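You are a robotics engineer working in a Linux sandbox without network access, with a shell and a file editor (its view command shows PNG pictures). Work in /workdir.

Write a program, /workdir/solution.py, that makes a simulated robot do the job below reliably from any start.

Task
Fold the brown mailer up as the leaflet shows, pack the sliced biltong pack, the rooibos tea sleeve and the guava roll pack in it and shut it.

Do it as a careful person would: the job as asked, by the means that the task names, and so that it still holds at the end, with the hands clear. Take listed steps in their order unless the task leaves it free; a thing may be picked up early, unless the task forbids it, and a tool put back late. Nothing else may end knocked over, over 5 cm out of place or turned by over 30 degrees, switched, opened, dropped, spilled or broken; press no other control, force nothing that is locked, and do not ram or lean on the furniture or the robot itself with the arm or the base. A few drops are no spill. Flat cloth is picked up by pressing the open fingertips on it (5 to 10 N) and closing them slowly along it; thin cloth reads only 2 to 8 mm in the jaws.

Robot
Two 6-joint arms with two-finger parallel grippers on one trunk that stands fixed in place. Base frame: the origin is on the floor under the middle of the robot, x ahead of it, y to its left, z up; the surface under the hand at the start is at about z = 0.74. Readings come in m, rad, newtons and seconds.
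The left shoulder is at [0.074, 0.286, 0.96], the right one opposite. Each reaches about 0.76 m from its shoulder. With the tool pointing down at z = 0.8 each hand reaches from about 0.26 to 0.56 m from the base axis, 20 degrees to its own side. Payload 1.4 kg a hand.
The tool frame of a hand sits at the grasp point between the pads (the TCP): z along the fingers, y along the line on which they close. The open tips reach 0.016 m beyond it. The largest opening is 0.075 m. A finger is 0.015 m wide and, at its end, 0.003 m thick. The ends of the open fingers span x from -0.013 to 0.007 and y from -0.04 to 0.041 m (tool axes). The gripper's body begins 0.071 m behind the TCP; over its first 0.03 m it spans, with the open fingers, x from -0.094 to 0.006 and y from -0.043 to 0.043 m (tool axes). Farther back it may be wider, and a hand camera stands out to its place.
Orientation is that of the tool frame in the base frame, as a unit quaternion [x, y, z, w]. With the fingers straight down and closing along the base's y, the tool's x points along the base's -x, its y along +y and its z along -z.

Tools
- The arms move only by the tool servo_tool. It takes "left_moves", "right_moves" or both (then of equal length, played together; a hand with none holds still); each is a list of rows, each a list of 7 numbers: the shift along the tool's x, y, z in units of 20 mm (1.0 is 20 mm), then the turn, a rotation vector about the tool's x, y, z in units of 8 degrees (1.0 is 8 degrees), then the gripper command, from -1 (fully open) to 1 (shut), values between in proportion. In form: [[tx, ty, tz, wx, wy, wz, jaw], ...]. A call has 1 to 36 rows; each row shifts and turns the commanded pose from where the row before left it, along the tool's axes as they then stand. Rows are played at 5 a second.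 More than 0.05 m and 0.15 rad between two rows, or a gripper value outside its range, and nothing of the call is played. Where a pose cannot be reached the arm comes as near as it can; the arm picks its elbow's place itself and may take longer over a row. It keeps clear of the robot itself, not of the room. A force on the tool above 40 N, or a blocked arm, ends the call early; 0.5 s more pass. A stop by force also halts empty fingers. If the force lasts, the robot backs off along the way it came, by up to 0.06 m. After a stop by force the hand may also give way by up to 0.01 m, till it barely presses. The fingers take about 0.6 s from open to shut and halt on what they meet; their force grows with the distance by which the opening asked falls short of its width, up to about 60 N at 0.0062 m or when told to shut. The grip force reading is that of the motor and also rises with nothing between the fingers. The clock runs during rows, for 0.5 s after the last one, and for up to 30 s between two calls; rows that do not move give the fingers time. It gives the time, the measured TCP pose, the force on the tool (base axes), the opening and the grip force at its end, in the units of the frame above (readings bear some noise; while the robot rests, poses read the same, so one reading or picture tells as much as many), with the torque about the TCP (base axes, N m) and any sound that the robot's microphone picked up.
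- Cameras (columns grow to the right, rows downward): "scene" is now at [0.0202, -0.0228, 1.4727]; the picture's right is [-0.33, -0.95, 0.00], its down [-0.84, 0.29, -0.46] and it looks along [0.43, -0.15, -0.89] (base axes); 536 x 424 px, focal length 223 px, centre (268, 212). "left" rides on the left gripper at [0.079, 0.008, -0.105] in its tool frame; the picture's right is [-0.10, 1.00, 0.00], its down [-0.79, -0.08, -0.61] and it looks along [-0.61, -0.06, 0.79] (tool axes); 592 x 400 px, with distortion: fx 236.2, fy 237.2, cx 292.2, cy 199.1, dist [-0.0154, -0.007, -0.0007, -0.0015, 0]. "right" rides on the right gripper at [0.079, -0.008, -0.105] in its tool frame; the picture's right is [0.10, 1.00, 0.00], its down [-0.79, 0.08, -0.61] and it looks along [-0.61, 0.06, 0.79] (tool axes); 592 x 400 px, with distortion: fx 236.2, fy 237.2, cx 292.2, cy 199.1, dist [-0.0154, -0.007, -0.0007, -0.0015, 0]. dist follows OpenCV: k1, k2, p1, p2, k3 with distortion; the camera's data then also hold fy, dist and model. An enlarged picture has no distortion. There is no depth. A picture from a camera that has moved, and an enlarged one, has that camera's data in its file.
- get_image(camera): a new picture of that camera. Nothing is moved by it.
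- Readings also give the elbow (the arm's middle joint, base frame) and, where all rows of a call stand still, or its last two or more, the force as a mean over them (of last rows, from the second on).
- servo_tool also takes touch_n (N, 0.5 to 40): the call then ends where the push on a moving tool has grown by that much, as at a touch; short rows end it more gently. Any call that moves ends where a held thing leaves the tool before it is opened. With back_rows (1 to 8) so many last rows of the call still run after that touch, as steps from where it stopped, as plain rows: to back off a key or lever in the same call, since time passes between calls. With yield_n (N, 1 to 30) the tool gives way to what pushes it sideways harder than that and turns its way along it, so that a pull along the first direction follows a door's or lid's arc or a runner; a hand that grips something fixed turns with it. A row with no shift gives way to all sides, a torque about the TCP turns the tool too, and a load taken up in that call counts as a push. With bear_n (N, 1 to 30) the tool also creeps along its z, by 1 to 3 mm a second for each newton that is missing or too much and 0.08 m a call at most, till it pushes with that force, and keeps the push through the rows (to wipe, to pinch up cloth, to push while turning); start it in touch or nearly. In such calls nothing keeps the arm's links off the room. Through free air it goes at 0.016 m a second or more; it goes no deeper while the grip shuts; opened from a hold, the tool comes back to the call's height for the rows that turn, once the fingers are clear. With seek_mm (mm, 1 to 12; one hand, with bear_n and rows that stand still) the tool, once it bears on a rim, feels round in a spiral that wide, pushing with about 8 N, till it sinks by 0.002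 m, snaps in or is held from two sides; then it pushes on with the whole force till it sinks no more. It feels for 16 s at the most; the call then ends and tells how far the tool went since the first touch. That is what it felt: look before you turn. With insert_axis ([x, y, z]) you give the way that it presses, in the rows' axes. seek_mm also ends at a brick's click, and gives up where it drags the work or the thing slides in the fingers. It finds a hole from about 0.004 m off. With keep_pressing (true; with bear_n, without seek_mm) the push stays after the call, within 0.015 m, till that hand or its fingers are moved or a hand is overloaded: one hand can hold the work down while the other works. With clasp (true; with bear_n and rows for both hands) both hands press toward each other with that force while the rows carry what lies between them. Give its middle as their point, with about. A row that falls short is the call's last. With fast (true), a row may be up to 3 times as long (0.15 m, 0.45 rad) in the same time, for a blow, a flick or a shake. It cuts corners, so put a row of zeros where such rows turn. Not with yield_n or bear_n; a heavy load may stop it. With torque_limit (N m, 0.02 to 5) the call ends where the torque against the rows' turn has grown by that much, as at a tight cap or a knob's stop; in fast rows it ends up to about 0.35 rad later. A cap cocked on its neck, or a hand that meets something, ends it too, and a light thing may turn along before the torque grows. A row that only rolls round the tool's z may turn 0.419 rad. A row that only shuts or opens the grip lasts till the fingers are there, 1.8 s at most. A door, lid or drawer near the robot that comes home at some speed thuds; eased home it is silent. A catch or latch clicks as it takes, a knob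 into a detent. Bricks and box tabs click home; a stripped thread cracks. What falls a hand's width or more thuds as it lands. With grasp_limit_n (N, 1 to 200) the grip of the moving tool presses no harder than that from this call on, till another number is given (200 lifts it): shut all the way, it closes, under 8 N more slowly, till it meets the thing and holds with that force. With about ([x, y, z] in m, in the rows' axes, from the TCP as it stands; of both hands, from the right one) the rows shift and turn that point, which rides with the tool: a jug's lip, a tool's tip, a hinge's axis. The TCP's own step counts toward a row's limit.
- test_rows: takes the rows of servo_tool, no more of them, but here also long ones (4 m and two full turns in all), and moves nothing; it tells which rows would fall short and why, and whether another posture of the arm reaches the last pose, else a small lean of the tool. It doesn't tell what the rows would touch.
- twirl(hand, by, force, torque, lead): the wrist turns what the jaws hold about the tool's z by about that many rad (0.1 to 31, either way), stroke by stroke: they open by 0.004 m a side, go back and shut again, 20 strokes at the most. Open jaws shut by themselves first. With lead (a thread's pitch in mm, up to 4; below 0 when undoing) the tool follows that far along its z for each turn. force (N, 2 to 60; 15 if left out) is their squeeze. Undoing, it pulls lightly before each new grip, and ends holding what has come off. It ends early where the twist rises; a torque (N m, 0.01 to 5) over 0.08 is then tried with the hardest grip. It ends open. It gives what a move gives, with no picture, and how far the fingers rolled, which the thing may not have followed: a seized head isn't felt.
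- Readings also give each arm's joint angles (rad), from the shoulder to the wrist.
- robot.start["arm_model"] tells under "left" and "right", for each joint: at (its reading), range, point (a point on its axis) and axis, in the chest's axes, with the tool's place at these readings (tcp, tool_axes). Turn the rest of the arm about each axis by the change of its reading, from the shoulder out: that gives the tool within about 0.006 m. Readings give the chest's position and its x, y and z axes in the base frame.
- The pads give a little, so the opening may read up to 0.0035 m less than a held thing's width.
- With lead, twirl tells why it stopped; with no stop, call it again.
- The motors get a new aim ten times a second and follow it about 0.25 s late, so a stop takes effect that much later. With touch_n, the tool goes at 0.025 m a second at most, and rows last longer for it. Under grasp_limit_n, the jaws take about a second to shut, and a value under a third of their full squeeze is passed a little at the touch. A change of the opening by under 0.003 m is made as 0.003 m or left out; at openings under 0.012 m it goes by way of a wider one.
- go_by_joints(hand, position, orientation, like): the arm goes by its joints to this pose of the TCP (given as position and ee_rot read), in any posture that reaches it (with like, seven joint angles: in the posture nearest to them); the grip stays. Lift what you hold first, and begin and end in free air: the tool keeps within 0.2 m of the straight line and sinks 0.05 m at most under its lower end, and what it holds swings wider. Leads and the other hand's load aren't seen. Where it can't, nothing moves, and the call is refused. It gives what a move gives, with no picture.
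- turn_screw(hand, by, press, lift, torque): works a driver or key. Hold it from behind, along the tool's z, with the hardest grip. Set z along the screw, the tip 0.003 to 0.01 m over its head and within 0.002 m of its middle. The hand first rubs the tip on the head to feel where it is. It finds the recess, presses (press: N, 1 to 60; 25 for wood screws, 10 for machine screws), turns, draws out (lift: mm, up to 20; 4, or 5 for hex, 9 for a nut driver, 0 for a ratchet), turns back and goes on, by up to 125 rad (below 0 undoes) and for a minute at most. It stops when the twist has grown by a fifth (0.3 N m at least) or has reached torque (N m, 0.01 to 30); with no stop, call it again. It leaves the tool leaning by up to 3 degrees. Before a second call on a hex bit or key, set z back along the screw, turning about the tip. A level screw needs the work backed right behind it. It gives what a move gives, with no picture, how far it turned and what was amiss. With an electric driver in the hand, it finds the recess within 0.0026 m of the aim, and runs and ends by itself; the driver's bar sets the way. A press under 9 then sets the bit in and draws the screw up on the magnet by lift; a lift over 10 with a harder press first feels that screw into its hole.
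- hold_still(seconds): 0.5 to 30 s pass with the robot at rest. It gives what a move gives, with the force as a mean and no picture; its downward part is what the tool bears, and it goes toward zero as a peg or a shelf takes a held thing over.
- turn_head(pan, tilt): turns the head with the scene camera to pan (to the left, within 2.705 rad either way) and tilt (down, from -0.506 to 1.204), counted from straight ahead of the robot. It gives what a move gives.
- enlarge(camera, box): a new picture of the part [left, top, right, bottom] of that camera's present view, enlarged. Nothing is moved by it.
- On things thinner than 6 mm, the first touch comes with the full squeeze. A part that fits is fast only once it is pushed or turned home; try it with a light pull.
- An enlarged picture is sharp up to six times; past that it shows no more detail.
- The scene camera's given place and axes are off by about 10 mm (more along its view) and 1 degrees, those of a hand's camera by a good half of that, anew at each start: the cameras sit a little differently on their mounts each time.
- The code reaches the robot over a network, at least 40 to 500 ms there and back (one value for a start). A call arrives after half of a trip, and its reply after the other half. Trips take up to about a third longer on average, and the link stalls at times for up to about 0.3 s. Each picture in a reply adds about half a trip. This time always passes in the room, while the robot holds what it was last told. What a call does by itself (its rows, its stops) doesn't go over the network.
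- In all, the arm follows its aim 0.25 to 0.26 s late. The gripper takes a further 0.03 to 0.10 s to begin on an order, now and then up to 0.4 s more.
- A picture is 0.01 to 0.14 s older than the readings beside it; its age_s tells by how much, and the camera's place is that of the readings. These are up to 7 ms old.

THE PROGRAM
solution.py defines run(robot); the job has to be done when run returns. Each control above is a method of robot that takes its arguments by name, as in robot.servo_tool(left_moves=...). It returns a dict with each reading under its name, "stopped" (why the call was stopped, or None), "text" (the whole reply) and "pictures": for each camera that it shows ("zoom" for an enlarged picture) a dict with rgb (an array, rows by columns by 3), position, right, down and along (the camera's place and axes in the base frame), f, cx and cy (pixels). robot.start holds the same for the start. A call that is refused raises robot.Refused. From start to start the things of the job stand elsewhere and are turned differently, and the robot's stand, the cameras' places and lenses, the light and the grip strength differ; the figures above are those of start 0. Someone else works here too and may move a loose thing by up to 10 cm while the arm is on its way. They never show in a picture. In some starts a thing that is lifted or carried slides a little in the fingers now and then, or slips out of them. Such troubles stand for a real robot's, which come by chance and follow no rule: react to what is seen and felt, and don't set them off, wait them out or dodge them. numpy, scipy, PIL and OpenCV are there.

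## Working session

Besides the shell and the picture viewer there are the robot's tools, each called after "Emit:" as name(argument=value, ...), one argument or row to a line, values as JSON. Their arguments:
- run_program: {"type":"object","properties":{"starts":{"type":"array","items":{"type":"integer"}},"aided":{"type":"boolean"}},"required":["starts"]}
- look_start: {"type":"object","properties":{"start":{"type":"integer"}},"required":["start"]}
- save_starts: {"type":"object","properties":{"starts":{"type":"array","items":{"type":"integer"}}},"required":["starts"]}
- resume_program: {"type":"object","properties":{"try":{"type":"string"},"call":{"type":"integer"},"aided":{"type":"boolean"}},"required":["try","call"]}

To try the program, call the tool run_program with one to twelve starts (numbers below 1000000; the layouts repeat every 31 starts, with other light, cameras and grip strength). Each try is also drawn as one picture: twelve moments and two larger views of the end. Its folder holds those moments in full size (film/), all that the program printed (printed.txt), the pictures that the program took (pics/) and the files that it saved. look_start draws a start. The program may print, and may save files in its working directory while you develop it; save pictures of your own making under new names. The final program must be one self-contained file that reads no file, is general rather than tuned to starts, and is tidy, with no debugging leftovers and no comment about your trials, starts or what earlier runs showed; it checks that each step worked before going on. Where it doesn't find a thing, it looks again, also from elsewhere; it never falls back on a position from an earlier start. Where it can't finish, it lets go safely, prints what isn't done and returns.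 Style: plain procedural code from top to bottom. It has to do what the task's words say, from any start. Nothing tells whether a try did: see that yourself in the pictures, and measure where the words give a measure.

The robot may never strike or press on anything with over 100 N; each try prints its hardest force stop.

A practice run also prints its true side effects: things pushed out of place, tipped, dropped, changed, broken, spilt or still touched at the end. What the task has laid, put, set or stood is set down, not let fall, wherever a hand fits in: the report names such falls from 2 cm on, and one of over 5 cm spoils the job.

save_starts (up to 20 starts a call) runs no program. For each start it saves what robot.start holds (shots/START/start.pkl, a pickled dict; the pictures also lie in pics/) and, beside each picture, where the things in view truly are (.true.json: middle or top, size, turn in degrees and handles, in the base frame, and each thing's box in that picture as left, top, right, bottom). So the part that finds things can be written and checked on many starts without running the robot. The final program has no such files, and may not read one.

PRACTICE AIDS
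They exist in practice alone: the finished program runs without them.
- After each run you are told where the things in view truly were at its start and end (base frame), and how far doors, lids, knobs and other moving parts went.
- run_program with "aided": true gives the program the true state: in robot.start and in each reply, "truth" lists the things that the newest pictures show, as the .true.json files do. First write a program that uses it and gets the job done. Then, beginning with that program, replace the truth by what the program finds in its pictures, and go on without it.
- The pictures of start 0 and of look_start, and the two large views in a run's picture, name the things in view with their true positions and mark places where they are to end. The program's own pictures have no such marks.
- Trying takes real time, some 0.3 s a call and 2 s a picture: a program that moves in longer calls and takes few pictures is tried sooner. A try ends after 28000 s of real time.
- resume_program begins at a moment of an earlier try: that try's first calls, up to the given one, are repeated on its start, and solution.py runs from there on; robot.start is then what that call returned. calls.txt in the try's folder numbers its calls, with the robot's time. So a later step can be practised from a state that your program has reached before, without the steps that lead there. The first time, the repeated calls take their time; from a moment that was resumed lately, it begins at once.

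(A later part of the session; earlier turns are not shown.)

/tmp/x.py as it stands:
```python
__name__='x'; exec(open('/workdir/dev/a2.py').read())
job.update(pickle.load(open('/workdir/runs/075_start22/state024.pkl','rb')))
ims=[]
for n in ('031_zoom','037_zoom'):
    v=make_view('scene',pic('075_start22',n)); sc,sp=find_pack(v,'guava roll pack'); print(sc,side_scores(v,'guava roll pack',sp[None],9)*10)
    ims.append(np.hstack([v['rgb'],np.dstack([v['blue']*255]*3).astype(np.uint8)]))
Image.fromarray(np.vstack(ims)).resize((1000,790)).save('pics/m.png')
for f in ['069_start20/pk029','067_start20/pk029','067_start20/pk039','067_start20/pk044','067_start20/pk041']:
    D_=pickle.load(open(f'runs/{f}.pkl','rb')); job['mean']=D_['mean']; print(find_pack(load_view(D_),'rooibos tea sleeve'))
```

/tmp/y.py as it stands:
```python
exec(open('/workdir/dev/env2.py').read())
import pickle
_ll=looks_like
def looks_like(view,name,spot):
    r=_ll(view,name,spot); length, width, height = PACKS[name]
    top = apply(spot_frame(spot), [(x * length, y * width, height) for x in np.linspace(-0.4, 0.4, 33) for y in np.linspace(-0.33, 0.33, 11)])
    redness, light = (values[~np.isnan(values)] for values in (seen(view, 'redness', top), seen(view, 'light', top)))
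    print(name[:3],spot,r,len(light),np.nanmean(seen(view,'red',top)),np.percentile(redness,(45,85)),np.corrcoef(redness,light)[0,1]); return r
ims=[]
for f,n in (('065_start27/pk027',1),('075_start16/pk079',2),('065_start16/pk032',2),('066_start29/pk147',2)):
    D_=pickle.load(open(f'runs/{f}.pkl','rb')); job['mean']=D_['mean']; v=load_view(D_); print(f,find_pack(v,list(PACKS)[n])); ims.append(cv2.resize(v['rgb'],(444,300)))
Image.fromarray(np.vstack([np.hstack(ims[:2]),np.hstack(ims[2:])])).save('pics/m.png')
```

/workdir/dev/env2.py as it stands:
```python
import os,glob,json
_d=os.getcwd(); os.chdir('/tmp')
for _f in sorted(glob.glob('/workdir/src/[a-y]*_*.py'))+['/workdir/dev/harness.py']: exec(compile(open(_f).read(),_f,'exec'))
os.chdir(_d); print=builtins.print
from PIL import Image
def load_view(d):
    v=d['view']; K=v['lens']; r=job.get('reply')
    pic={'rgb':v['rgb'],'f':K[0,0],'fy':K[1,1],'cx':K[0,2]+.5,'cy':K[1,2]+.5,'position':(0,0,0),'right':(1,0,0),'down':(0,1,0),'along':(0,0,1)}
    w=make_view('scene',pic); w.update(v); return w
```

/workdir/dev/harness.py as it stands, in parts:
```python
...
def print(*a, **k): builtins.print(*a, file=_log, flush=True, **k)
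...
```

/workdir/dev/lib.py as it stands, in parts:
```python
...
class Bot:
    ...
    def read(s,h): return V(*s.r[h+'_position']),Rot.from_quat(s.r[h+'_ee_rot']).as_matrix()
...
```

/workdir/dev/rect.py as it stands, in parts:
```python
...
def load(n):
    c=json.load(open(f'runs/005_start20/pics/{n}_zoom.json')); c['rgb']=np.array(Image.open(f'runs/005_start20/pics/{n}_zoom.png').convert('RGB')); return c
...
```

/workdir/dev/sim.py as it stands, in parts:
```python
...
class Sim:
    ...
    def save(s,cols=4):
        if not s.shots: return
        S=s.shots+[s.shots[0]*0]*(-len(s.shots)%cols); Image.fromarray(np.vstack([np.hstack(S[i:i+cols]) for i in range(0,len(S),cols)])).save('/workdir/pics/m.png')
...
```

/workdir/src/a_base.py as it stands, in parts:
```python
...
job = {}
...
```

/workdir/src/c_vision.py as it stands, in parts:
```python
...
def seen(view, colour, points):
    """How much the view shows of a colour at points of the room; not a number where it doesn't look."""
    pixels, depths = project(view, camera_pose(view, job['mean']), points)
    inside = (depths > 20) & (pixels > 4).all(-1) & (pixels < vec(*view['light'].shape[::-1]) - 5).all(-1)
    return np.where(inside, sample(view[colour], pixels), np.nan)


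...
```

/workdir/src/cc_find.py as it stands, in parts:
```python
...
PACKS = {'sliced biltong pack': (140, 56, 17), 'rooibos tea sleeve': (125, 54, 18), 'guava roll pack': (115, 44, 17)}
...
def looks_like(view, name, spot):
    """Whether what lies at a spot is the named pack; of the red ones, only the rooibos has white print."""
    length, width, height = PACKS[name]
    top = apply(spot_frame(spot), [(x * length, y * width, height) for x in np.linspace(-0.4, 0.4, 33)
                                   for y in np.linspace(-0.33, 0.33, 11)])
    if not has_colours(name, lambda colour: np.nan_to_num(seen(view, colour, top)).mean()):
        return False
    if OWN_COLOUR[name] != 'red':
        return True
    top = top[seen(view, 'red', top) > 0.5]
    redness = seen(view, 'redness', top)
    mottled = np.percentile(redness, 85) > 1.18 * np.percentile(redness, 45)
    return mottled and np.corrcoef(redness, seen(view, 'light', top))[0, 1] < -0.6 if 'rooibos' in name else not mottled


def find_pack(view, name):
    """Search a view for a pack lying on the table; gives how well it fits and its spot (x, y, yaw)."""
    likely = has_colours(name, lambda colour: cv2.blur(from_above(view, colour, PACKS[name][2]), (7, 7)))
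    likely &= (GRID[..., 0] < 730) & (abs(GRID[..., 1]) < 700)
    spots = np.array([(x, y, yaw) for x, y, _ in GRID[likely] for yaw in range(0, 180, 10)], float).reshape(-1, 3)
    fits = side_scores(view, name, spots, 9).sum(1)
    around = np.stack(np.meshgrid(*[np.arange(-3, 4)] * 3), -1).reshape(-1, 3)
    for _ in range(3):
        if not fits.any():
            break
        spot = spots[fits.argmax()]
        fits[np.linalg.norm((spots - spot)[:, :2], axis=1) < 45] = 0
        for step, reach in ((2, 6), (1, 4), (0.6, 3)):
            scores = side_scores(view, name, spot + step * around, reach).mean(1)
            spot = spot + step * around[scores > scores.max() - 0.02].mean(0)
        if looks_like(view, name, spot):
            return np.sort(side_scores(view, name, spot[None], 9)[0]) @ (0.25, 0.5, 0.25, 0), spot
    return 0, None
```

Emit:
run_program(
  starts=[1,2,22,3],
  aided=true,
)

```text
start 1: the program ran to its end; ended at 359 s after 175 calls; force stops 1, the hardest at 43 N; side effects: home parcel left back ear is still touched; home parcel lid is still touched; picture: runs/077_start1/film.png
truly, at the start (base frame, m): brown mailer middle [0.389, 0.039, 0.741], turned -75.0 degrees; sliced biltong pack middle [0.335, 0.503, 0.748], turned -155.0 degrees; brown mailer inside top [0.393, 0.04, 0.743], turned -75.0 degrees; rooibos tea sleeve middle [0.583, -0.203, 0.749], turned -106.0 degrees; guava roll pack middle [0.344, -0.294, 0.748], turned 34.0 degrees; brown mailer left outer wall middle [0.352, 0.174, 0.741], turned to 0.0 degrees (shut 90.0, open 0.0); brown mailer left wall top middle [0.342, 0.213, 0.741], turned to 0.0 degrees (shut 90.0, open 0.0); brown mailer right front ear middle [0.329, -0.109, 0.741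], turned to -0.0 degrees (shut 90.0, open 0.0); brown mailer right wall top middle [0.436, -0.134, 0.741], turned to 0.0 degrees (shut 90.0, open 0.0); brown mailer right inner wall middle [0.447, -0.172, 0.741], turned to 0.0 degrees (shut 90.0, open 0.0); brown mailer left inner wall middle [0.332, 0.251, 0.741], turned to 0.0 degrees (shut 90.0, open 0.0); brown mailer left back ear middle [0.449, 0.188, 0.741], turned to 0.0 degrees (shut 90.0, open 0.0); brown mailer left front ear middle [0.262, 0.137, 0.741], turned to -0.0 degrees (shut 90.0, open 0.0); brown mailer right outer wall middle [0.426, -0.096, 0.741], turned to -0.0 degrees (shut 90.0, open 0.0); brown mailer back wall middle [0.484, 0.065, 0.741], turned to -0.0 degrees (shut 90.0, open 0.0); brown mailer front wall middle [0.295, 0.014, 0.741], turned to 0.0 degrees (shut 90.0, open 0.0)
truly, at the end (base frame, m): brown mailer middle [0.406, -0.006, 0.741], turned -90.0 degrees; brown mailer inside top [0.41, -0.006, 0.743], turned -90.0 degrees; rooibos tea sleeve middle [0.547, -0.414, 0.749], turned -110.0 degrees; guava roll pack middle [0.347, -0.389, 0.748], turned 34.0 degrees; brown mailer left back ear middle [0.438, 0.095, 0.776], turned to 89.1 degrees (shut 90.0, open 0.0); brown mailer left front ear middle [0.371, 0.089, 0.777], turned to 101.5 degrees (shut 90.0, open 0.0); brown mailer left outer wall middle [0.405, 0.134, 0.742], turned to 0.0 degrees (shut 90.0, open 0.0); brown mailer left wall top middle [0.405, 0.174, 0.742], turned to 13.6 degrees (shut 90.0, open 0.0); brown mailer left lid wing middle [0.476, 0.114, 0.873], turned to -1.5 degrees (shut 90.0, open 0.0); brown mailer back wall middle [0.466, -0.005, 0.778], turned to 91.7 degrees (shut 90.0, open 0.0);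 brown mailer left inner wall middle [0.405, 0.212, 0.753], turned to 2.2 degrees (shut 90.0, open 0.0); brown mailer front wall middle [0.344, -0.006, 0.778], turned to 90.3 degrees (shut 90.0, open 0.0); brown mailer lid middle [0.476, -0.005, 0.873], turned to -12.3 degrees (shut 90.0, open 0.0); brown mailer right inner wall middle [0.406, -0.14, 0.821], turned to 56.2 degrees (shut 90.0, open 0.0); brown mailer right wall top middle [0.406, -0.165, 0.792], turned to 39.0 degrees (shut 90.0, open 0.0); brown mailer right lid wing middle [0.477, -0.125, 0.873], turned to -1.2 degrees (shut 90.0, open 0.0)
truly, parts that move: brown mailer left outer wall turns from 90 (shut) to 0 (open) degrees: 0 at the start, 0 to 0.5 on the way, 0 at the end; brown mailer left wall top turns from 90 (shut) to 0 (open) degrees: 0 at the start, 0 to 38.8 on the way, 13.6 at the end; brown mailer right front ear turns from 90 (shut) to 0 (open) degrees: -0 at the start, -77.2 to 172.1 on the way, 99.9 at the end; brown mailer right wall top turns from 90 (shut) to 0 (open) degrees: 0 at the start, 0 to 60.9 on the way, 39 at the end; brown mailer right inner wall turns from 90 (shut) to 0 (open) degrees: 0 at the start, 0 to 91.6 on the way, 56.2 at the end; brown mailer left inner wall turns from 90 (shut) to 0 (open) degrees: 0 at the start, 0 to 16.6 on the way, 2.2 at the end; brown mailer left back ear turns from 90 (shut) to 0 (open) degrees: 0 at the start, 0 to 172 on the way, 89.1 at the end; brown mailer left front ear turns from 90 (shut) to 0 (open) degrees: -0 at the start, -77.2 to 172 on the way, 101.5 at the end

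start 2: the program ran to its end; ended at 393 s after 198 calls; force stops 1, the hardest at 40 N; side effects: home parcel left back ear is still touched; home parcel lid is still touched; home parcel left dust is still touched; picture: runs/077_start2/film.png
truly, at the start (base frame, m): brown mailer middle [0.361, 0.014, 0.741], turned -107.0 degrees; sliced biltong pack middle [0.558, 0.387, 0.748], turned -91.0 degrees; brown mailer inside top [0.365, 0.013, 0.743], turned -107.0 degrees; rooibos tea sleeve middle [0.556, -0.289, 0.749], turned -100.0 degrees; guava roll pack middle [0.405, -0.294, 0.748], turned 154.0 degrees; brown mailer right outer wall middle [0.321, -0.12, 0.741], turned to -0.0 degrees (shut 90.0, open 0.0); brown mailer right wall top middle [0.31, -0.158, 0.741], turned to 0.0 degrees (shut 90.0, open 0.0); brown mailer right inner wall middle [0.299, -0.196, 0.741], turned to 0.0 degrees (shut 90.0, open 0.0); brown mailer right front ear middle [0.232, -0.081, 0.741], turned to -0.0 degrees (shut 90.0, open 0.0); brown mailer right back ear middle [0.417, -0.136, 0.741], turned to 0.0 degrees (shut 90.0, open 0.0); brown mailer front wall middle [0.267, 0.042, 0.741], turned to 0.0 degrees (shut 90.0, open 0.0); brown mailer left front ear middle [0.305, 0.164, 0.741], turned to -0.0 degrees (shut 90.0, open 0.0); brown mailer back wall middle [0.455, -0.014, 0.741], turned to -0.0 degrees (shut 90.0, open 0.0); brown mailer left outer wall middle [0.401, 0.149, 0.741], turned to 0.0 degrees (shut 90.0, open 0.0); brown mailer right lid wing middle [0.513, -0.156, 0.741], turned to 0.0 degrees (shut 90.0, open 0.0); brown mailer left wall top middle [0.412, 0.187, 0.741], turned to 0.0 degrees (shut 90.0, open 0.0)
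truly, at the end (base frame, m): brown mailer middle [0.417, -0.003, 0.741], turned -86.0 degrees; brown mailer inside top [0.421, -0.003, 0.743], turned -86.0 degrees; rooibos tea sleeve middle [0.534, -0.409, 0.749], turned -102.0 degrees; guava roll pack middle [0.321, -0.399, 0.748], turned 127.0 degrees; brown mailer left back ear middle [0.442, 0.1, 0.776], turned to 87.5 degrees (shut 90.0, open 0.0); brown mailer left outer wall middle [0.407, 0.136, 0.742], turned to 0.1 degrees (shut 90.0, open 0.0); brown mailer left front ear middle [0.377, 0.089, 0.776], turned to 101.4 degrees (shut 90.0, open 0.0); brown mailer left wall top middle [0.404, 0.176, 0.742], turned to 11.8 degrees (shut 90.0, open 0.0); brown mailer left lid wing middle [0.48, 0.121, 0.873], turned to -2.7 degrees (shut 90.0, open 0.0); brown mailer back wall middle [0.477, 0.001, 0.778], turned to 91.5 degrees (shut 90.0, open 0.0); brown mailer left inner wall middle [0.401, 0.214, 0.752], turned to 3.1 degrees (shut 90.0, open 0.0); brown mailer front wall middle [0.357, -0.008, 0.778], turned to 91.4 degrees (shut 90.0, open 0.0); brown mailer lid middle [0.487, 0.002, 0.873], turned to -11.7 degrees (shut 90.0, open 0.0); brown mailer right wall top middle [0.429, -0.158, 0.796], turned to 44.7 degrees (shut 90.0, open 0.0); brown mailer right inner wall middle [0.426, -0.129, 0.821], turned to 54.3 degrees (shut 90.0, open 0.0); brown mailer right lid wing middle [0.496, -0.117, 0.874], turned to 0.0 degrees (shut 90.0, open 0.0)
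truly, parts that move: brown mailer right outer wall turns from 90 (shut) to 0 (open) degrees: -0 at the start, -0 to 82.8 on the way, 81.9 at the end; brown mailer right wall top turns from 90 (shut) to 0 (open) degrees: 0 at the start, 0 to 60.8 on the way, 44.7 at the end; brown mailer right inner wall turns from 90 (shut) to 0 (open) degrees: 0 at the start, 0 to 99.6 on the way, 54.3 at the end; brown mailer right front ear turns from 90 (shut) to 0 (open) degrees: -0 at the start, -77.3 to 172.1 on the way, 106.1 at the end; brown mailer right back ear turns from 90 (shut) to 0 (open) degrees: 0 at the start, 0 to 172 on the way, 90.4 at the end; brown mailer front wall turns from 90 (shut) to 0 (open) degrees: 0 at the start, 0 to 161 on the way, 91.4 at the end; brown mailer left front ear turns from 90 (shut) to 0 (open) degrees: -0 at the start, -77.3 to 172 on the way, 101.4 at the end; brown mailer back wall turns from 90 (shut) to 0 (open) degrees: -0 at the start, -0 to 91.5 on the way, 91.5 at the end

start 22: the program ran to its end; ended at 370 s after 186 calls; force stops 1, the hardest at 40 N; side effects: home parcel left back ear is still touched; home parcel lid is still touched; picture: runs/077_start22/film.png
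truly, at the start (base frame, m): brown mailer middle [0.429, 0.038, 0.741], turned 156.0 degrees; sliced biltong pack middle [0.252, 0.271, 0.748], turned -27.0 degrees; brown mailer inside top [0.427, 0.034, 0.743], turned 156.0 degrees; rooibos tea sleeve middle [0.47, -0.454, 0.749], turned 80.0 degrees; guava roll pack middle [0.253, -0.362, 0.748], turned -176.0 degrees; brown mailer right back ear middle [0.273, 0.001, 0.741], turned to 0.0 degrees (shut 90.0, open 0.0); brown mailer right outer wall middle [0.301, 0.095, 0.741], turned to 0.0 degrees (shut 90.0, open 0.0); brown mailer right wall top middle [0.264, 0.111, 0.741], turned to 0.0 degrees (shut 90.0, open 0.0); brown mailer right inner wall middle [0.228, 0.127, 0.741], turned to 0.0 degrees (shut 90.0, open 0.0); brown mailer tuck flap middle [0.312, -0.225, 0.741], turned to -0.0 degrees (shut 90.0, open 0.0); brown mailer lid middle [0.35, -0.14, 0.741], turned to -0.0 degrees (shut 90.0, open 0.0); brown mailer right lid wing middle [0.241, -0.092, 0.741], turned to 0.0 degrees (shut 90.0, open 0.0); brown mailer back wall middle [0.389, -0.052, 0.741], turned to -0.0 degrees (shut 90.0, open 0.0); brown mailer right front ear middle [0.351, 0.178, 0.741], turned to -0.0 degrees (shut 90.0, open 0.0); brown mailer left lid wing middle [0.459, -0.188, 0.741], turned to 0.0 degrees (shut 90.0, open 0.0); brown mailer front wall middle [0.468, 0.127, 0.741], turned to 0.0 degrees (shut 90.0, open 0.0)
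truly, at the end (base frame, m): brown mailer middle [0.408, 0.012, 0.741], turned -87.0 degrees; sliced biltong pack middle [0.346, 0.429, 0.748], turned -27.0 degrees; brown mailer inside top [0.412, 0.012, 0.743], turned -87.0 degrees; rooibos tea sleeve middle [0.47, -0.454, 0.749], turned 80.0 degrees; guava roll pack middle [0.366, -0.356, 0.748], turned -176.0 degrees; brown mailer left back ear middle [0.436, 0.113, 0.776], turned to 89.6 degrees (shut 90.0, open 0.0); brown mailer left front ear middle [0.37, 0.108, 0.776], turned to 93.5 degrees (shut 90.0, open 0.0); brown mailer left outer wall middle [0.401, 0.152, 0.742], turned to 0.1 degrees (shut 90.0, open 0.0); brown mailer left wall top middle [0.399, 0.191, 0.742], turned to 11.9 degrees (shut 90.0, open 0.0); brown mailer left lid wing middle [0.473, 0.135, 0.874], turned to -1.5 degrees (shut 90.0, open 0.0); brown mailer back wall middle [0.469, 0.015, 0.778], turned to 91.1 degrees (shut 90.0, open 0.0); brown mailer left inner wall middle [0.398, 0.229, 0.752], turned to 2.3 degrees (shut 90.0, open 0.0); brown mailer front wall middle [0.348, 0.009, 0.778], turned to 91.5 degrees (shut 90.0, open 0.0); brown mailer lid middle [0.478, 0.015, 0.874], turned to -10.6 degrees (shut 90.0, open 0.0); brown mailer right wall top middle [0.416, -0.145, 0.795], turned to 44.4 degrees (shut 90.0, open 0.0); brown mailer right inner wall middle [0.414, -0.117, 0.821], turned to 53.8 degrees (shut 90.0, open 0.0)
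truly, parts that move: brown mailer right back ear turns from 90 (shut) to 0 (open) degrees: 0 at the start, 0 to 172 on the way, 90.9 at the end; brown mailer right outer wall turns from 90 (shut) to 0 (open) degrees: 0 at the start, 0 to 82.7 on the way, 81.2 at the end; brown mailer right wall top turns from 90 (shut) to 0 (open) degrees: 0 at the start, 0 to 58.9 on the way, 44.4 at the end; brown mailer right inner wall turns from 90 (shut) to 0 (open) degrees: 0 at the start, 0 to 101.9 on the way, 53.8 at the end; brown mailer tuck flap turns from 90 (shut) to 0 (open) degrees: -0 at the start, -0 to 0.5 on the way, 0.5 at the end; brown mailer lid turns from 90 (shut) to 0 (open) degrees: -0 at the start, -10.8 to -0 on the way, -10.6 at the end; brown mailer right lid wing turns from 90 (shut) to 0 (open) degrees: 0 at the start, 0 to 0.4 on the way, 0.3 at the end; brown mailer back wall turns from 90 (shut) to 0 (open) degrees: -0 at the start, -0 to 91.1 on the way, 91.1 at the end

start 3: the program ran to its end; ended at 55 s after 57 calls; force stops 0; side effects: none; picture: runs/077_start3/film.png
truly, at the start (base frame, m): brown mailer middle [0.371, -0.025, 0.741], turned -34.0 degrees; sliced biltong pack middle [0.289, 0.293, 0.748], turned -149.0 degrees; brown mailer inside top [0.373, -0.022, 0.743], turned -34.0 degrees; rooibos tea sleeve middle [0.462, -0.441, 0.749], turned -165.0 degrees; guava roll pack middle [0.266, -0.334, 0.748], turned -141.0 degrees; brown mailer left outer wall middle [0.254, 0.052, 0.741], turned to 0.0 degrees (shut 90.0, open 0.0); brown mailer left wall top middle [0.221, 0.074, 0.741], turned to 0.0 degrees (shut 90.0, open 0.0); brown mailer left back ear middle [0.318, 0.126, 0.741], turned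 to 0.0 degrees (shut 90.0, open 0.0); brown mailer left inner wall middle [0.188, 0.096, 0.741], turned to 0.0 degrees (shut 90.0, open 0.0); brown mailer left front ear middle [0.211, -0.035, 0.741], turned to -0.0 degrees (shut 90.0, open 0.0); brown mailer right front ear middle [0.423, -0.176, 0.741], turned to -0.0 degrees (shut 90.0, open 0.0); brown mailer back wall middle [0.425, 0.056, 0.741], turned to -0.0 degrees (shut 90.0, open 0.0); brown mailer front wall middle [0.317, -0.107, 0.741], turned to 0.0 degrees (shut 90.0, open 0.0); brown mailer left lid wing middle [0.379, 0.203, 0.741], turned to 0.0 degrees (shut 90.0, open 0.0); brown mailer lid middle [0.478, 0.137, 0.741], turned to -0.0 degrees (shut 90.0, open 0.0); brown mailer right outer wall middle [0.487, -0.103, 0.741], turned to 0.0 degrees (shut 90.0, open 0.0)
truly, at the end (base frame, m): brown mailer middle [0.371, -0.025, 0.741], turned -34.0 degrees; sliced biltong pack middle [0.289, 0.293, 0.748], turned -149.0 degrees; brown mailer inside top [0.373, -0.022, 0.743], turned -34.0 degrees; rooibos tea sleeve middle [0.462, -0.441, 0.749], turned -165.0 degrees; guava roll pack middle [0.266, -0.334, 0.748], turned -141.0 degrees; brown mailer left lid wing middle [0.379, 0.203, 0.741], turned to 0.0 degrees (shut 90.0, open 0.0); brown mailer right front ear middle [0.423, -0.176, 0.741], turned to -0.0 degrees (shut 90.0, open 0.0); brown mailer left back ear middle [0.318, 0.126, 0.741], turned to 0.0 degrees (shut 90.0, open 0.0); brown mailer front wall middle [0.317, -0.107, 0.741], turned to 0.0 degrees (shut 90.0, open 0.0); brown mailer left inner wall middle [0.188, 0.096, 0.741], turned to 0.0 degrees (shut 90.0, open 0.0); brown mailer tuck flap middle [0.529, 0.214, 0.741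], turned to -0.0 degrees (shut 90.0, open 0.0)
truly, parts that move: brown mailer left outer wall turns from 90 (shut) to 0 (open) degrees: 0 at the start, 0 to 0 on the way, 0 at the end; brown mailer left wall top turns from 90 (shut) to 0 (open) degrees: 0 at the start, 0 to 0 on the way, 0 at the end; brown mailer left back ear turns from 90 (shut) to 0 (open) degrees: 0 at the start, 0 to 0 on the way, 0 at the end; brown mailer left inner wall turns from 90 (shut) to 0 (open) degrees: 0 at the start, 0 to 0 on the way, 0 at the end; brown mailer left front ear turns from 90 (shut) to 0 (open) degrees: -0 at the start, -0 to -0 on the way, -0 at the end; brown mailer right front ear turns from 90 (shut) to 0 (open) degrees: -0 at the start, -0 to -0 on the way, -0 at the end; brown mailer back wall turns from 90 (shut) to 0 (open) degrees: -0 at the start, -0 to -0 on the way, -0 at the end; brown mailer front wall turns from 90 (shut) to 0 (open) degrees: 0 at the start, 0 to 0 on the way, 0 at the end
```

```bash
cd /workdir; cat > dev/lg.sh <<'EOF'
#!/bin/bash
# lg.sh RUN [from-regex] [lines]: compact log
cat /workdir/runs/$1/log.txt | /workdir/dev/f.sh | { if [ -n "$2" ]; then sed -n "/$2/,\$p"; else cat; fi; } | sed -E 's/cam\[[^]]*\] //; s/np.float64//g; s/np\.(float32|int64)//g' | cut -c1-${W:-190} | head -${3:-70}
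EOF
W=260 dev/lg.sh 077_start1 "checkpoint.* fold_front_ears" 40; W=260 dev/lg.sh 077_start2 "checkpoint.* raise_back" 40;  W=200 dev/lg.sh 077_start3 "checkpoint.* s_start" 60; cat dev/f.sh
```

```text
== checkpoint 146 fold_front_ears t=312
[150] pinched (358,-10,-90.9) front=90 back=7 lid=-2 Lt=14 Li=2 Lfe=102 Rt=14 Rfe=95 | r tip[90.3 94.6 18.1] e[-0.8 -0.7 -0.5] F[ 0.2 -2.4 1.4] w2.1
[151] turned (358,-10,-90.9) front=90 back=56 lid=-2 Lt=14 Li=2 Lfe=102 Rt=14 Rfe=95 | l tip[-55.2 -68. 33.8] e[-0.4 3.2 -0.2] F[-1.4 0.8 10. ] w2.1 | r tip[90.8 67.8 39.2] e[-0.4 -1.7 -1.8] F[-0.6 0.4 6.4] w2.1
[152] left off (358,-10,-90.9) front=90 back=56 lid=-2 Lt=14 Li=2 Lfe=102 Rt=14 Rfe=95 
 look [] card 755 bare 0.003
 obs[154] s ok 927/1219 box[-0.5 0.3 -0.2] back=54 Lt=13 Li=3 Lfe=94 Rt=14 Ri=3 Rfe=94
 obs[154] l ok 371/623 box[ 0.1 -0.1 -0. ] Lt=13 Li=3 Lfe=94 Rt=14 Ri=3 Rfe=94
 ERR [-5. 8.4 0.2] Lfe:94/102
 settle [-3.6 1.6 -8.3 0.4 1.2 0.2]
 settle [-2.4 1.6 -4. 0.3 0.8 0.2]
[160] pinched (358,-11,-91.1) front=90 back=56 lid=-2 Lt=14 Li=2 Lfe=102 Lw=-2 Rt=14 Rfe=95 | l tip[-109.4 54.1 38.8] e[ 2.5 3.8 10.3] F[-0.2 -2.9 5.3] w2.1
[162] turned (359,-11,-90.6) front=90 back=92 lid=-2 Lt=14 Li=2 Lfe=102 Lw=-2 Rt=14 Rfe=95 | l tip[-107.8 32.5 31.1] e[ 1.4 -1.1 1.4] F[1.4 1. 2.7] w2.1 | r tip[91.1 27.3 77.3] e[ 0.3 0.5 -0.3] F[-1.4 0.5 -1.1] w36.1
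[164] carried (400,-10,-90.8) front=90 back=92 lid=-14 Lt=14 Li=2 Lfe=102 Lw=-2 Rt=14 Rfe=95 
 look [] card 714 bare 0.006
 obs[166] s ok 1091/1452 box[-0.6 -1. -0.5] back=89 lid=-11 Lt=13 Li=3 Lfe=94 Rt=14 Ri=3 Rfe=94
 obs[166] r ok 546/930 box[-0.1 0. -0. ] Lt=13 Li=3 Lfe=94 Rt=14 Ri=3 Rfe=94
 ERR [-5.6 9. 0.3] Lfe:94/102
== checkpoint 166 raise_back_wall t=340
[169] raised (399,-10,-91.0) front=90 back=92 lid=-14 Lt=14 Li=2 Lfe=102 Lw=-2 Ro=69 Rt=61 Ri=13 Rfe=95 | r tip[101.1 -3.1 102.3] e[-2. 2.6 1.1] F[ 1.7 -1.5 1.6] w73.7
 ![170] stopped in row 13 (right hand): the force on the tool passed its limit at 43 N
[170] rolled (406,-6,-90.0) front=90 back=92 lid=-14 Lt=14 Li=2 Lfe=102 Lw=-2 Ro=78 Rt=27 Ri=92 Rfe=100 | l tip[-108.6 31.8 31.2] e[-2.2 2.6 1.3] F[-0.7 0.6 1.7] w2.1 | r tip[88.2 0. 70.5] e[0. 0. 0.] F[0.5 1.1 3.1] w41.7
[173] backed off (406,-6,-89.6) front=90 back=92 lid=-12 Lt=14 Li=2 Lfe=102 Lw=-2 Ro=78 Rt=39 Ri=56 Rfe=100 
 look [-374, -302, -118, -29] card 582 bare 0.025
 obs[175] s ok 757/1224 box[5.5 4.6 1. ] Lt=13 Li=3 Lfe=94 Ro=41 Rt=44 Ri=52 Rfe=94
 obs[175] r ok 324/729 box[-0. 0. -0.] Lt=13 Li=3 Lfe=94 Rt=45 Ri=51 Rfe=94
 ERR [-6.2 9.6 0. ] Lfe:94/102 Ro:41/78 Rt:45/39 Ri:51/56 Rfe:94/100
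GIVE UP dev: belief is off
[175] end (406,-6,-89.6) front=90 back=92 lid=-12 Lt=14 Li=2 Lfe=102 Lw=-2 Ro=78 Rt=39 Ri=56 Rfe=100 
 sli[-509.5 -67.3 8. ] -65/0 roo[409. 138. 9.] -20/0 gua[382.6 -61.8 8. ] -56/0
== checkpoint 184 raise_back_wall t=366
[187] raised (399,-8,-91.0) lid=-12 Lt=12 Li=3 Lfe=102 Ro=68 Rt=61 Ri=15 Rfe=95 | r tip[103.5 -5.3 101. ] e[-2.2 0.8 -0.1] F[ 1.1 -1.4 0.9] w74.2
[188] rolled (418,-3,-85.0) lid=-12 Lt=12 Li=3 Lfe=102 Lw=-3 Ro=83 Rt=21 Ri=100 Rfe=108 | l tip[-108.8 30.7 29. ] e[-6.8 4.1 -0.9] F[-2.4 1.6 11.1] w2.0 | r tip[84.6 -5.4 62.5] e[-4.4 24. 48.6] F[ 4.8 -10.6 28.7] w37.5
 ![189] stopped in row 1 (right hand): the force on the tool passed its limit at 40 N
[193] backed off (417,-3,-85.7) front=91 back=92 lid=-12 Lt=12 Li=3 Lfe=101 Lw=-3 Ro=82 Rt=45 Ri=54 Rfe=106 
 look [-434, -351, -167, -63] card 309 bare 0.161
 find_box ((0.43637645), (408), (0), (-85.01612358288536))
 obs[196] s ok 261/464 box[-0.6 4.7 -1.2] Lt=12 Li=3 Lfe=94 Ro=46 Rt=47 Ri=47 
 look [-351, -277, -115, -40] card 343 bare 0.009
 obs[198] s ok 590/1082 box[1.1 0.3 0.1] Lt=12 Li=3 Lfe=94 Ro=45 Rt=46 Ri=49 
 obs[198] r BAD 82/365 box[-0. -0. 0.] Lt=12 Li=3 Lfe=94 Rt=49 Ri=46 
 ERR [-8.5 7.9 -0.4] Lfe:94/101 Ro:45/82 Ri:49/54 Rfe:93/106
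GIVE UP dev: belief is off
[198] end (417,-3,-85.7) front=91 back=92 lid=-12 Lt=12 Li=3 Lfe=101 Lw=-3 Ro=82 Rt=45 Ri=54 Rfe=106 
 roo[413.7 86. 9. ] -16/0 gua[ 387.6 -125.6 8. ] 33/0
== checkpoint 24 s_start t=22
survey {'sliced ': ((1.0), array([282.2, 296.7, 29.9])), 'rooibos': ((0.96), array([ 454.6, -443.4, 14.8])), 'guava r': ((0.91), array([ 260.8, -334.1, 38.5]))}
 look_down guava r 0 None None
survey {'guava r': ((0.91), array([ 260.8, -334. , 38.6]))}
 look_down guava r 0 None None
survey {'guava r': ((0.91), array([ 260.8, -334. , 38.5]))}
 look_down guava r 0 None None
survey {'guava r': ((0.91), array([ 260.8, -334.1, 38.5]))}
 look_down guava r 0 None None
survey {'guava r': ((0.91), array([ 260.8, -334.1, 38.5]))}
GIVE UP the guava roll pack could not be seen from above
[57] end (371,-25,-34.0) 
 sli[-245.8 217.8 8. ] 65/0 roo[ 308.1 -294. 9. ] 49/0 gua[ 85.7 -314.9 8. ] 73/0
#!/bin/sh
sed -E -e 's/front=(89|90|91) back=(89|90|91)//; s/Lo=(89|90) Lt=[0-9]+ Li=[0-9]+ Lfe=(89|90|91) Lbe=(89|90|91)//; s/Ro=(89|90) Rt=[0-9]+ Ri=[0-9]+ Rfe=(89|90|91) Rbe=(89|90|91)//; s/[LR][fb]e=(8[5-9]|9[0-3]) ?//g; s/ \(the readings are from.*//; s/; the commanded pose is now.*//; s/biltong>rooibos:[0-9]* //; s/floor>biltong:[0-9]* //; s/rooibos>guava:[0-9]*//; s/  +/ /g' | grep -v '^ *$'
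```

```bash
cd /workdir && sed -n '/^def on_side/,$p' dev/src_c10/e_fold.py; grep -h -A1 "raised\|rolled" runs/069_start*/log.txt | dev/f.sh | grep "raised\|rolled" | cut -c1-250; cat > /tmp/y2.py <<'EOF'
exec(open('/tmp/y.py').read().split('ims=[]')[0])
f=sorted(glob.glob('runs/077_start3/pk*.pkl'))[0]
D_=pickle.load(open(f,'rb')); job['mean']=D_['mean']; v=load_view(D_); print(f,find_pack(v,list(PACKS)[2]))
Image.fromarray(np.hstack([v['rgb'],np.dstack([v['red']*255,v['card']*255,v['blue']*255]).astype(np.uint8)])).save('pics/m.png')
EOF
python /tmp/y2.py
```

```text
def on_side(hand, outer, bend, width=0.0, force=0.0):
    """The leading finger on the outer face of a side's inner wall, with the side raised and its end bent over."""
    s = SIDE[hand]
    frame = shaped({hand + ' outer': outer, hand + ' top': bend * 0.65, hand + ' inner': bend * 0.35})[hand + ' inner']
    tip = apply(frame, (s * 230, -4, -THICK / 2 - np.interp(outer + bend, (70, 100, 180), (7, 4, 0))))
    lean = np.interp(outer + bend, (70, 130, 180, 240), (28, 18, 10, 0))
    return at_box(tip, (-s * lean, 22), width, s, force * frame[:3, 2])


def astride(hand, height, width, down=0):
    """One finger on either face of a rolled side; low down, the palm bears on the side's top."""
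    return at_box((SIDE[hand] * 99.7, 2, height), (0, 29), width, push=(0, 0, -down))


def roll(hand):
    s = SIDE[hand]
    outer, top, inner = (f'{hand} {name}' for name in ('outer', 'top', 'inner'))
    start = the_box()

    def behind(angle, gap=0.0, force=0.0):
        return behind_edge(hand, inner, (253.6 - 3 * force, 0), {outer: angle, top: start[top] + 14 * force,
                                                                 inner: start[inner] + 8 * force}, gap, force)
    ready = behind(start[outer], 12)
    go_to({hand: eased(ready, 15)}, 100)
    move({hand: [eased(ready, 15), eased(ready, 5)]}, 100)
    way = [ready, behind(start[outer]), behind(start[outer] + 1, 0, 0.6)]
    way += [behind(start[outer] + angle, 0, 1.2) for angle in (6, 14, 22)]
    way += [on_side(hand, angle, 42, width, 1.2) for angle, width in ((36, 16), (50, 36), (64, 56), (78, 70))]
    move({hand: way}, 70); T('raised', [hand])
    way = [on_side(hand, 90, 42, 70, 1.8)]
    way += [on_side(hand, 90, bend, width, 2.8) for bend, width in
            ((52, 70), (70, 70), (90, 68), (110, 66), (130, 52), (145, 42), (158, 38))]
    move({hand: way + [at_box((s * 93, 2, 13), (0, 29), 38)]}, 70); T('rolled', HANDS)
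    move({hand: [astride(hand, 13, 0)] * 7}, 60, grasp_limit_n=50); T('squeezed', [hand])
    for attempt in range(3):
        move({hand: [astride(hand, 13, 14)] * 4}, 60); T('eased', [hand])
        move({hand: [astride(hand, 13, 0)] * 7}, 60, grasp_limit_n=14); T('light', [hand]); print(job['reply'][hand + '_gripper_force'])
        move({hand: [astride(hand, 6, 0, 8), astride(hand, 6, 0, 20), astride(hand, 6, 0, 20)]}, 30); T('slid', [hand])
        if job['clicks']:
            break
    move({hand: [astride(hand, 8, 0, 8)]}, 60)
    expect({outer: 90, top: 83, inner: 97}, 1)


def fold_sides():
    roll('right')
    let_go('left'); T('left off', HANDS); expect({'lid': 0}, 3); look('left')
    roll('left')
    move({hand: [astride(hand, 12, 0), astride(hand, 12, 24), astride(hand, 12, 24)] for hand in HANDS}, 60)

    def on_top(hand, height, width=0, down=0):
        return at_box((SIDE[hand] * 97.5, -12, height), (0, 20), width, push=(0, 0, -down))
    move({hand: [on_top(hand, 95, 24), on_top(hand, 92), on_top(hand, 92), on_top(hand, 78), on_top(hand, 76, 0, 17)]
          for hand in HANDS}, 80, grasp_limit_n=200); T('tops', HANDS)
    move({hand: [on_top(hand, 78), on_top(hand, 110)] for hand in HANDS}, 100); T('free', HANDS)
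    expect({f'{hand} {name}': angle for hand in HANDS for name, angle in
            (('top', 93), ('inner', 87), ('front ear', 90), ('back ear', 90))} | {'front': 90, 'back': 90}, 0.5)
    move({hand: [eased(at_box((SIDE[hand] * 270, -40, 130), camera=270))] for hand in HANDS}, 150)
    look(*HANDS)
[163] raised (402,5,-91.1) lid=-11 Lt=12 Li=3 Ro=66 Rt=44 Ri=17 | r tip[135.8 -3.9 113.5] e[-1.1 2.3 2.6] F[ 2.3 -3.4 1.3] w70.6
[164] rolled (402,5,-91.1) lid=-11 Lt=12 Li=3 | l tip[-94.6 27.6 28. ] e[ 1.8 -3.2 -1.7] F[ 0. -1.9 14.9] w2.0 | r tip[94.6 -0.1 16.6] e[-5.2 3.1 3.5] F[-1.6 1.4 1.3] w37.8
[181] raised (404,4,-90.0) front=89 back=88 lid=-2 Lo=64 Lt=47 Li=16 | l tip[-124.9 -7.8 112.9] e[-0.6 0.6 2. ] F[-2.4 -1.6 1.4] w70.2
[182] rolled (404,4,-90.0) front=89 back=88 lid=-2 | l tip[-83.6 -5.1 16.7] e[ 3.3 -0.2 3.6] F[0.7 0.1 2. ] w38.2 | r tip[105.2 -4.4 11.5] e[-0.5 2.7 3.5] F[-0.4 -1.3 7.8] w8.6
[165] raised (389,-1,-90.6) lid=-12 Lt=11 Li=5 Ro=66 Rt=43 Ri=16 | r tip[129.8 8.1 113.4] e[-0.6 2.9 2.5] F[ 2.3 -2.4 1.1] w70.3
[166] rolled (389,-2,-90.5) lid=-12 Lt=11 Li=5 | l tip[-100.3 41.3 28. ] e[ 2.6 -3.6 -1.8] F[-0.4 -2. 14.4] w2.1 | r tip[88.9 11.5 14.2] e[-3.3 3.2 1.2] F[-1.9 0.8 1. ] w38.1
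[183] raised (391,-2,-90.0) front=90 back=88 lid=-2 Lo=62 Lt=47 Li=18 | l tip[-131.9 5.7 112.7] e[-1.6 1.8 1.8] F[-2.3 -2.1 0.8] w69.6
[185] rolled (401,-8,-92.0) front=90 back=88 lid=-2 Lo=78 Lt=53 Li=64 Lbe=101 | l tip[-100.8 5.8 74.4] e[0. 0. 0.] F[-1. -0.9 3.8] w38.8 | r tip[97. 7.4 12.6] e[0. 0. 0.] F[ 1.6 0.8 -0.6] w8.8
[173] raised (402,-5,-91.2) lid=-11 Lt=13 Li=3 Ro=65 Rt=46 Ri=15 | r tip[124.5 -9.1 112.8] e[-2.2 0.8 1.9] F[ 1.5 -2.9 0.9] w69.7
[174] rolled (402,-5,-91.4) lid=-11 Lt=13 Li=3 | l tip[-104.4 25.7 28.4] e[ 2. -5.2 -1.4] F[ 0.9 -4. 15.6] w2.1 | r tip[83.5 -5.6 16.1] e[-6.1 0.6 3.1] F[-0.1 1.7 1.3] w38.0
[188] raised (404,-4,-91.0) front=89 back=87 lid=-2 Lo=65 Lt=47 Li=15 | l tip[-132. -10.4 112. ] e[1.9 0.2 1.1] F[-3. -3.6 1.1] w70.3
[189] rolled (404,-4,-90.8) front=89 back=87 lid=-2 | l tip[-92.2 -8.5 15.2] e[ 4.6 -1.7 2.1] F[1.9 1.1 1.4] w37.8 | r tip[95.2 -7.7 11.6] e[-2.3 1.3 3.6] F[-0.1 -1.9 7.5] w8.8
[169] raised (410,-5,-91.0) lid=-11 Lt=14 Li=2 Ro=61 Rt=52 Ri=15 | r tip[127.8 -11.1 111.6] e[0.5 2.6 0.7] F[ 1.4 -1.9 1.4] w70.0
[171] rolled (425,1,-86.0) lid=-11 Lt=14 Li=2 Lw=-2 Ro=77 Rt=41 Ri=77 | l tip[-104.6 21.1 30.1] e[-5.7 3.1 0.2] F[-1.7 0.5 1.1] w2.2 | r tip[ 93. -10.6 65.2] e[-1.4 21.5 51.2] F[ 4.6 -11.3 30.7] w39.6
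[182] raised (421,-4,-89.0) front=89 back=88 Lo=67 Lt=48 Li=14 | l tip[-130.6 -16.9 111. ] e[3.1 2.1 0.2] F[-2.1 -2.8 0.4] w70.4
[183] rolled (421,-4,-88.9) front=89 back=88 | l tip[-91.6 -17.2 13.2] e[ 5.2 -2.8 0.3] F[-0.2 -0.4 2.5] w38.3 | r tip[ 94.4 -30. 9.5] e[-2.8 -4.8 1.6] F[ 0.6 -0.3 8.9] w9.2
gua [ 259.8 -333.4   38.9] False 363 0.9207077 [1.3 1.6] -0.10952239584808503
gua [ 285.5 -312.7   38.5] False 363 0.68052936 [1.2 1.4] 0.5444718184959987
gua [ 483.1 -403.3  114.6] False 363 0.4107533 [0.5 2.9] -0.10117241716073139
runs/077_start3/pk031.pkl (0, None)
```

View /workdir/pics/m.png

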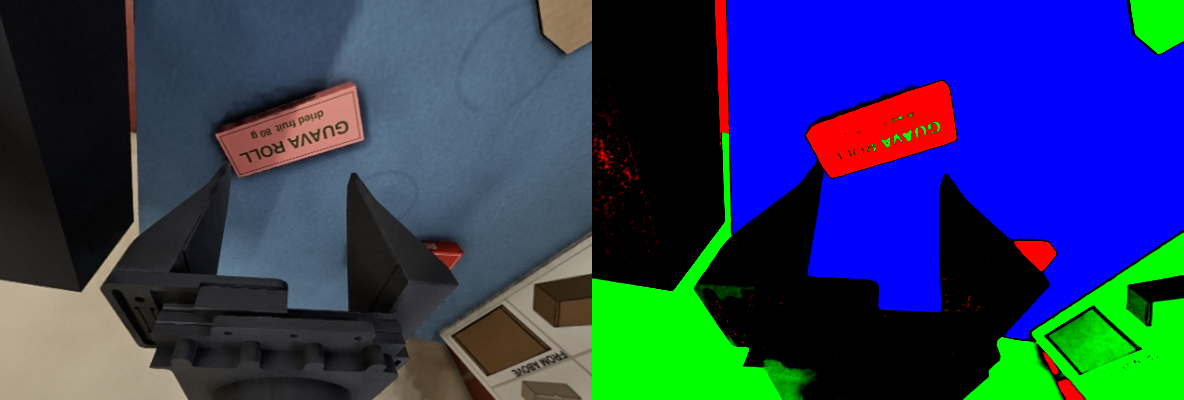

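```bash
cd /workdir && python - <<'EOF'
s=open('src/cc_find.py').read()
a=s.index("    mottled = np"); b=s.index("def find_pack")
s=s[:a]+'''    mottled = np.percentile(redness, 85) > 1.18 * np.percentile(redness, 45)
    white_print = -mottled.astype(float) * np.corrcoef(redness, seen(view, 'light', top))[0, 1]
    return white_print > 0.75 if 'rooibos' in name else white_print < 0.6


'''+s[b:]
s=s.replace('''    mottled = np.percentile(redness, 85) > 1.18 * np.percentile(redness, 45)
    white_print = -mottled.astype(float) * np.corrcoef(redness, seen(view, 'light', top))[0, 1]
''','''    mottled = np.percentile(redness, 85) > 1.18 * np.percentile(redness, 45)
    white_print = -np.corrcoef(redness, seen(view, 'light', top))[0, 1] if mottled else 0
''')
open('src/cc_find.py','w').write(s)
EOF
python /tmp/y2.py | tail -1; python /tmp/y.py | grep pk; python /tmp/x.py; cat dev/k3.py
```

```text
runs/077_start3/pk031.pkl (np.float64(0.9310588240623474), array([ 259.8, -333.4,   38.9]))
065_start27/pk027 (np.float64(0.8575329035520554), array([ 403.9, -410.8,  138. ]))
075_start16/pk079 (0, None)
065_start16/pk032 (0, None)
066_start29/pk147 (0, None)
0.7904782742261887 [[ 8.  10.   9.1  6.5]]
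0.7852648198604584 [[ 8.1 10.   9.1  6.1]]
(0, None)
(0, None)
(0, None)
(np.float64(0.44034235179424286), array([ 532.1, -251. ,   83.2]))
(0, None)
def side_state(x=395,ear=88,stiff=1.,dx=0,dy=0,dz=0,**k):
    sets={'front':90,'back':90,**{f'{h} {n}':a for h in HANDS for n,a in (('front ear',ear),('back ear',ear),('top',12),('inner',3))}}
    s=local(x=x,y=0,sets=sets,**k)
    for h in HANDS: s.Mp[CREASES.index(h+' outer')]*=stiff
    grip('left', on_back_ear('left', 90, 53, 36)); move({'left':[on_back_ear('left', 90, 53, 0, 0, 12)]})
    use_truth(); job['mean'][PART['right']][6:9]+=(dx,dy,dz); s.touched()
    return s
```

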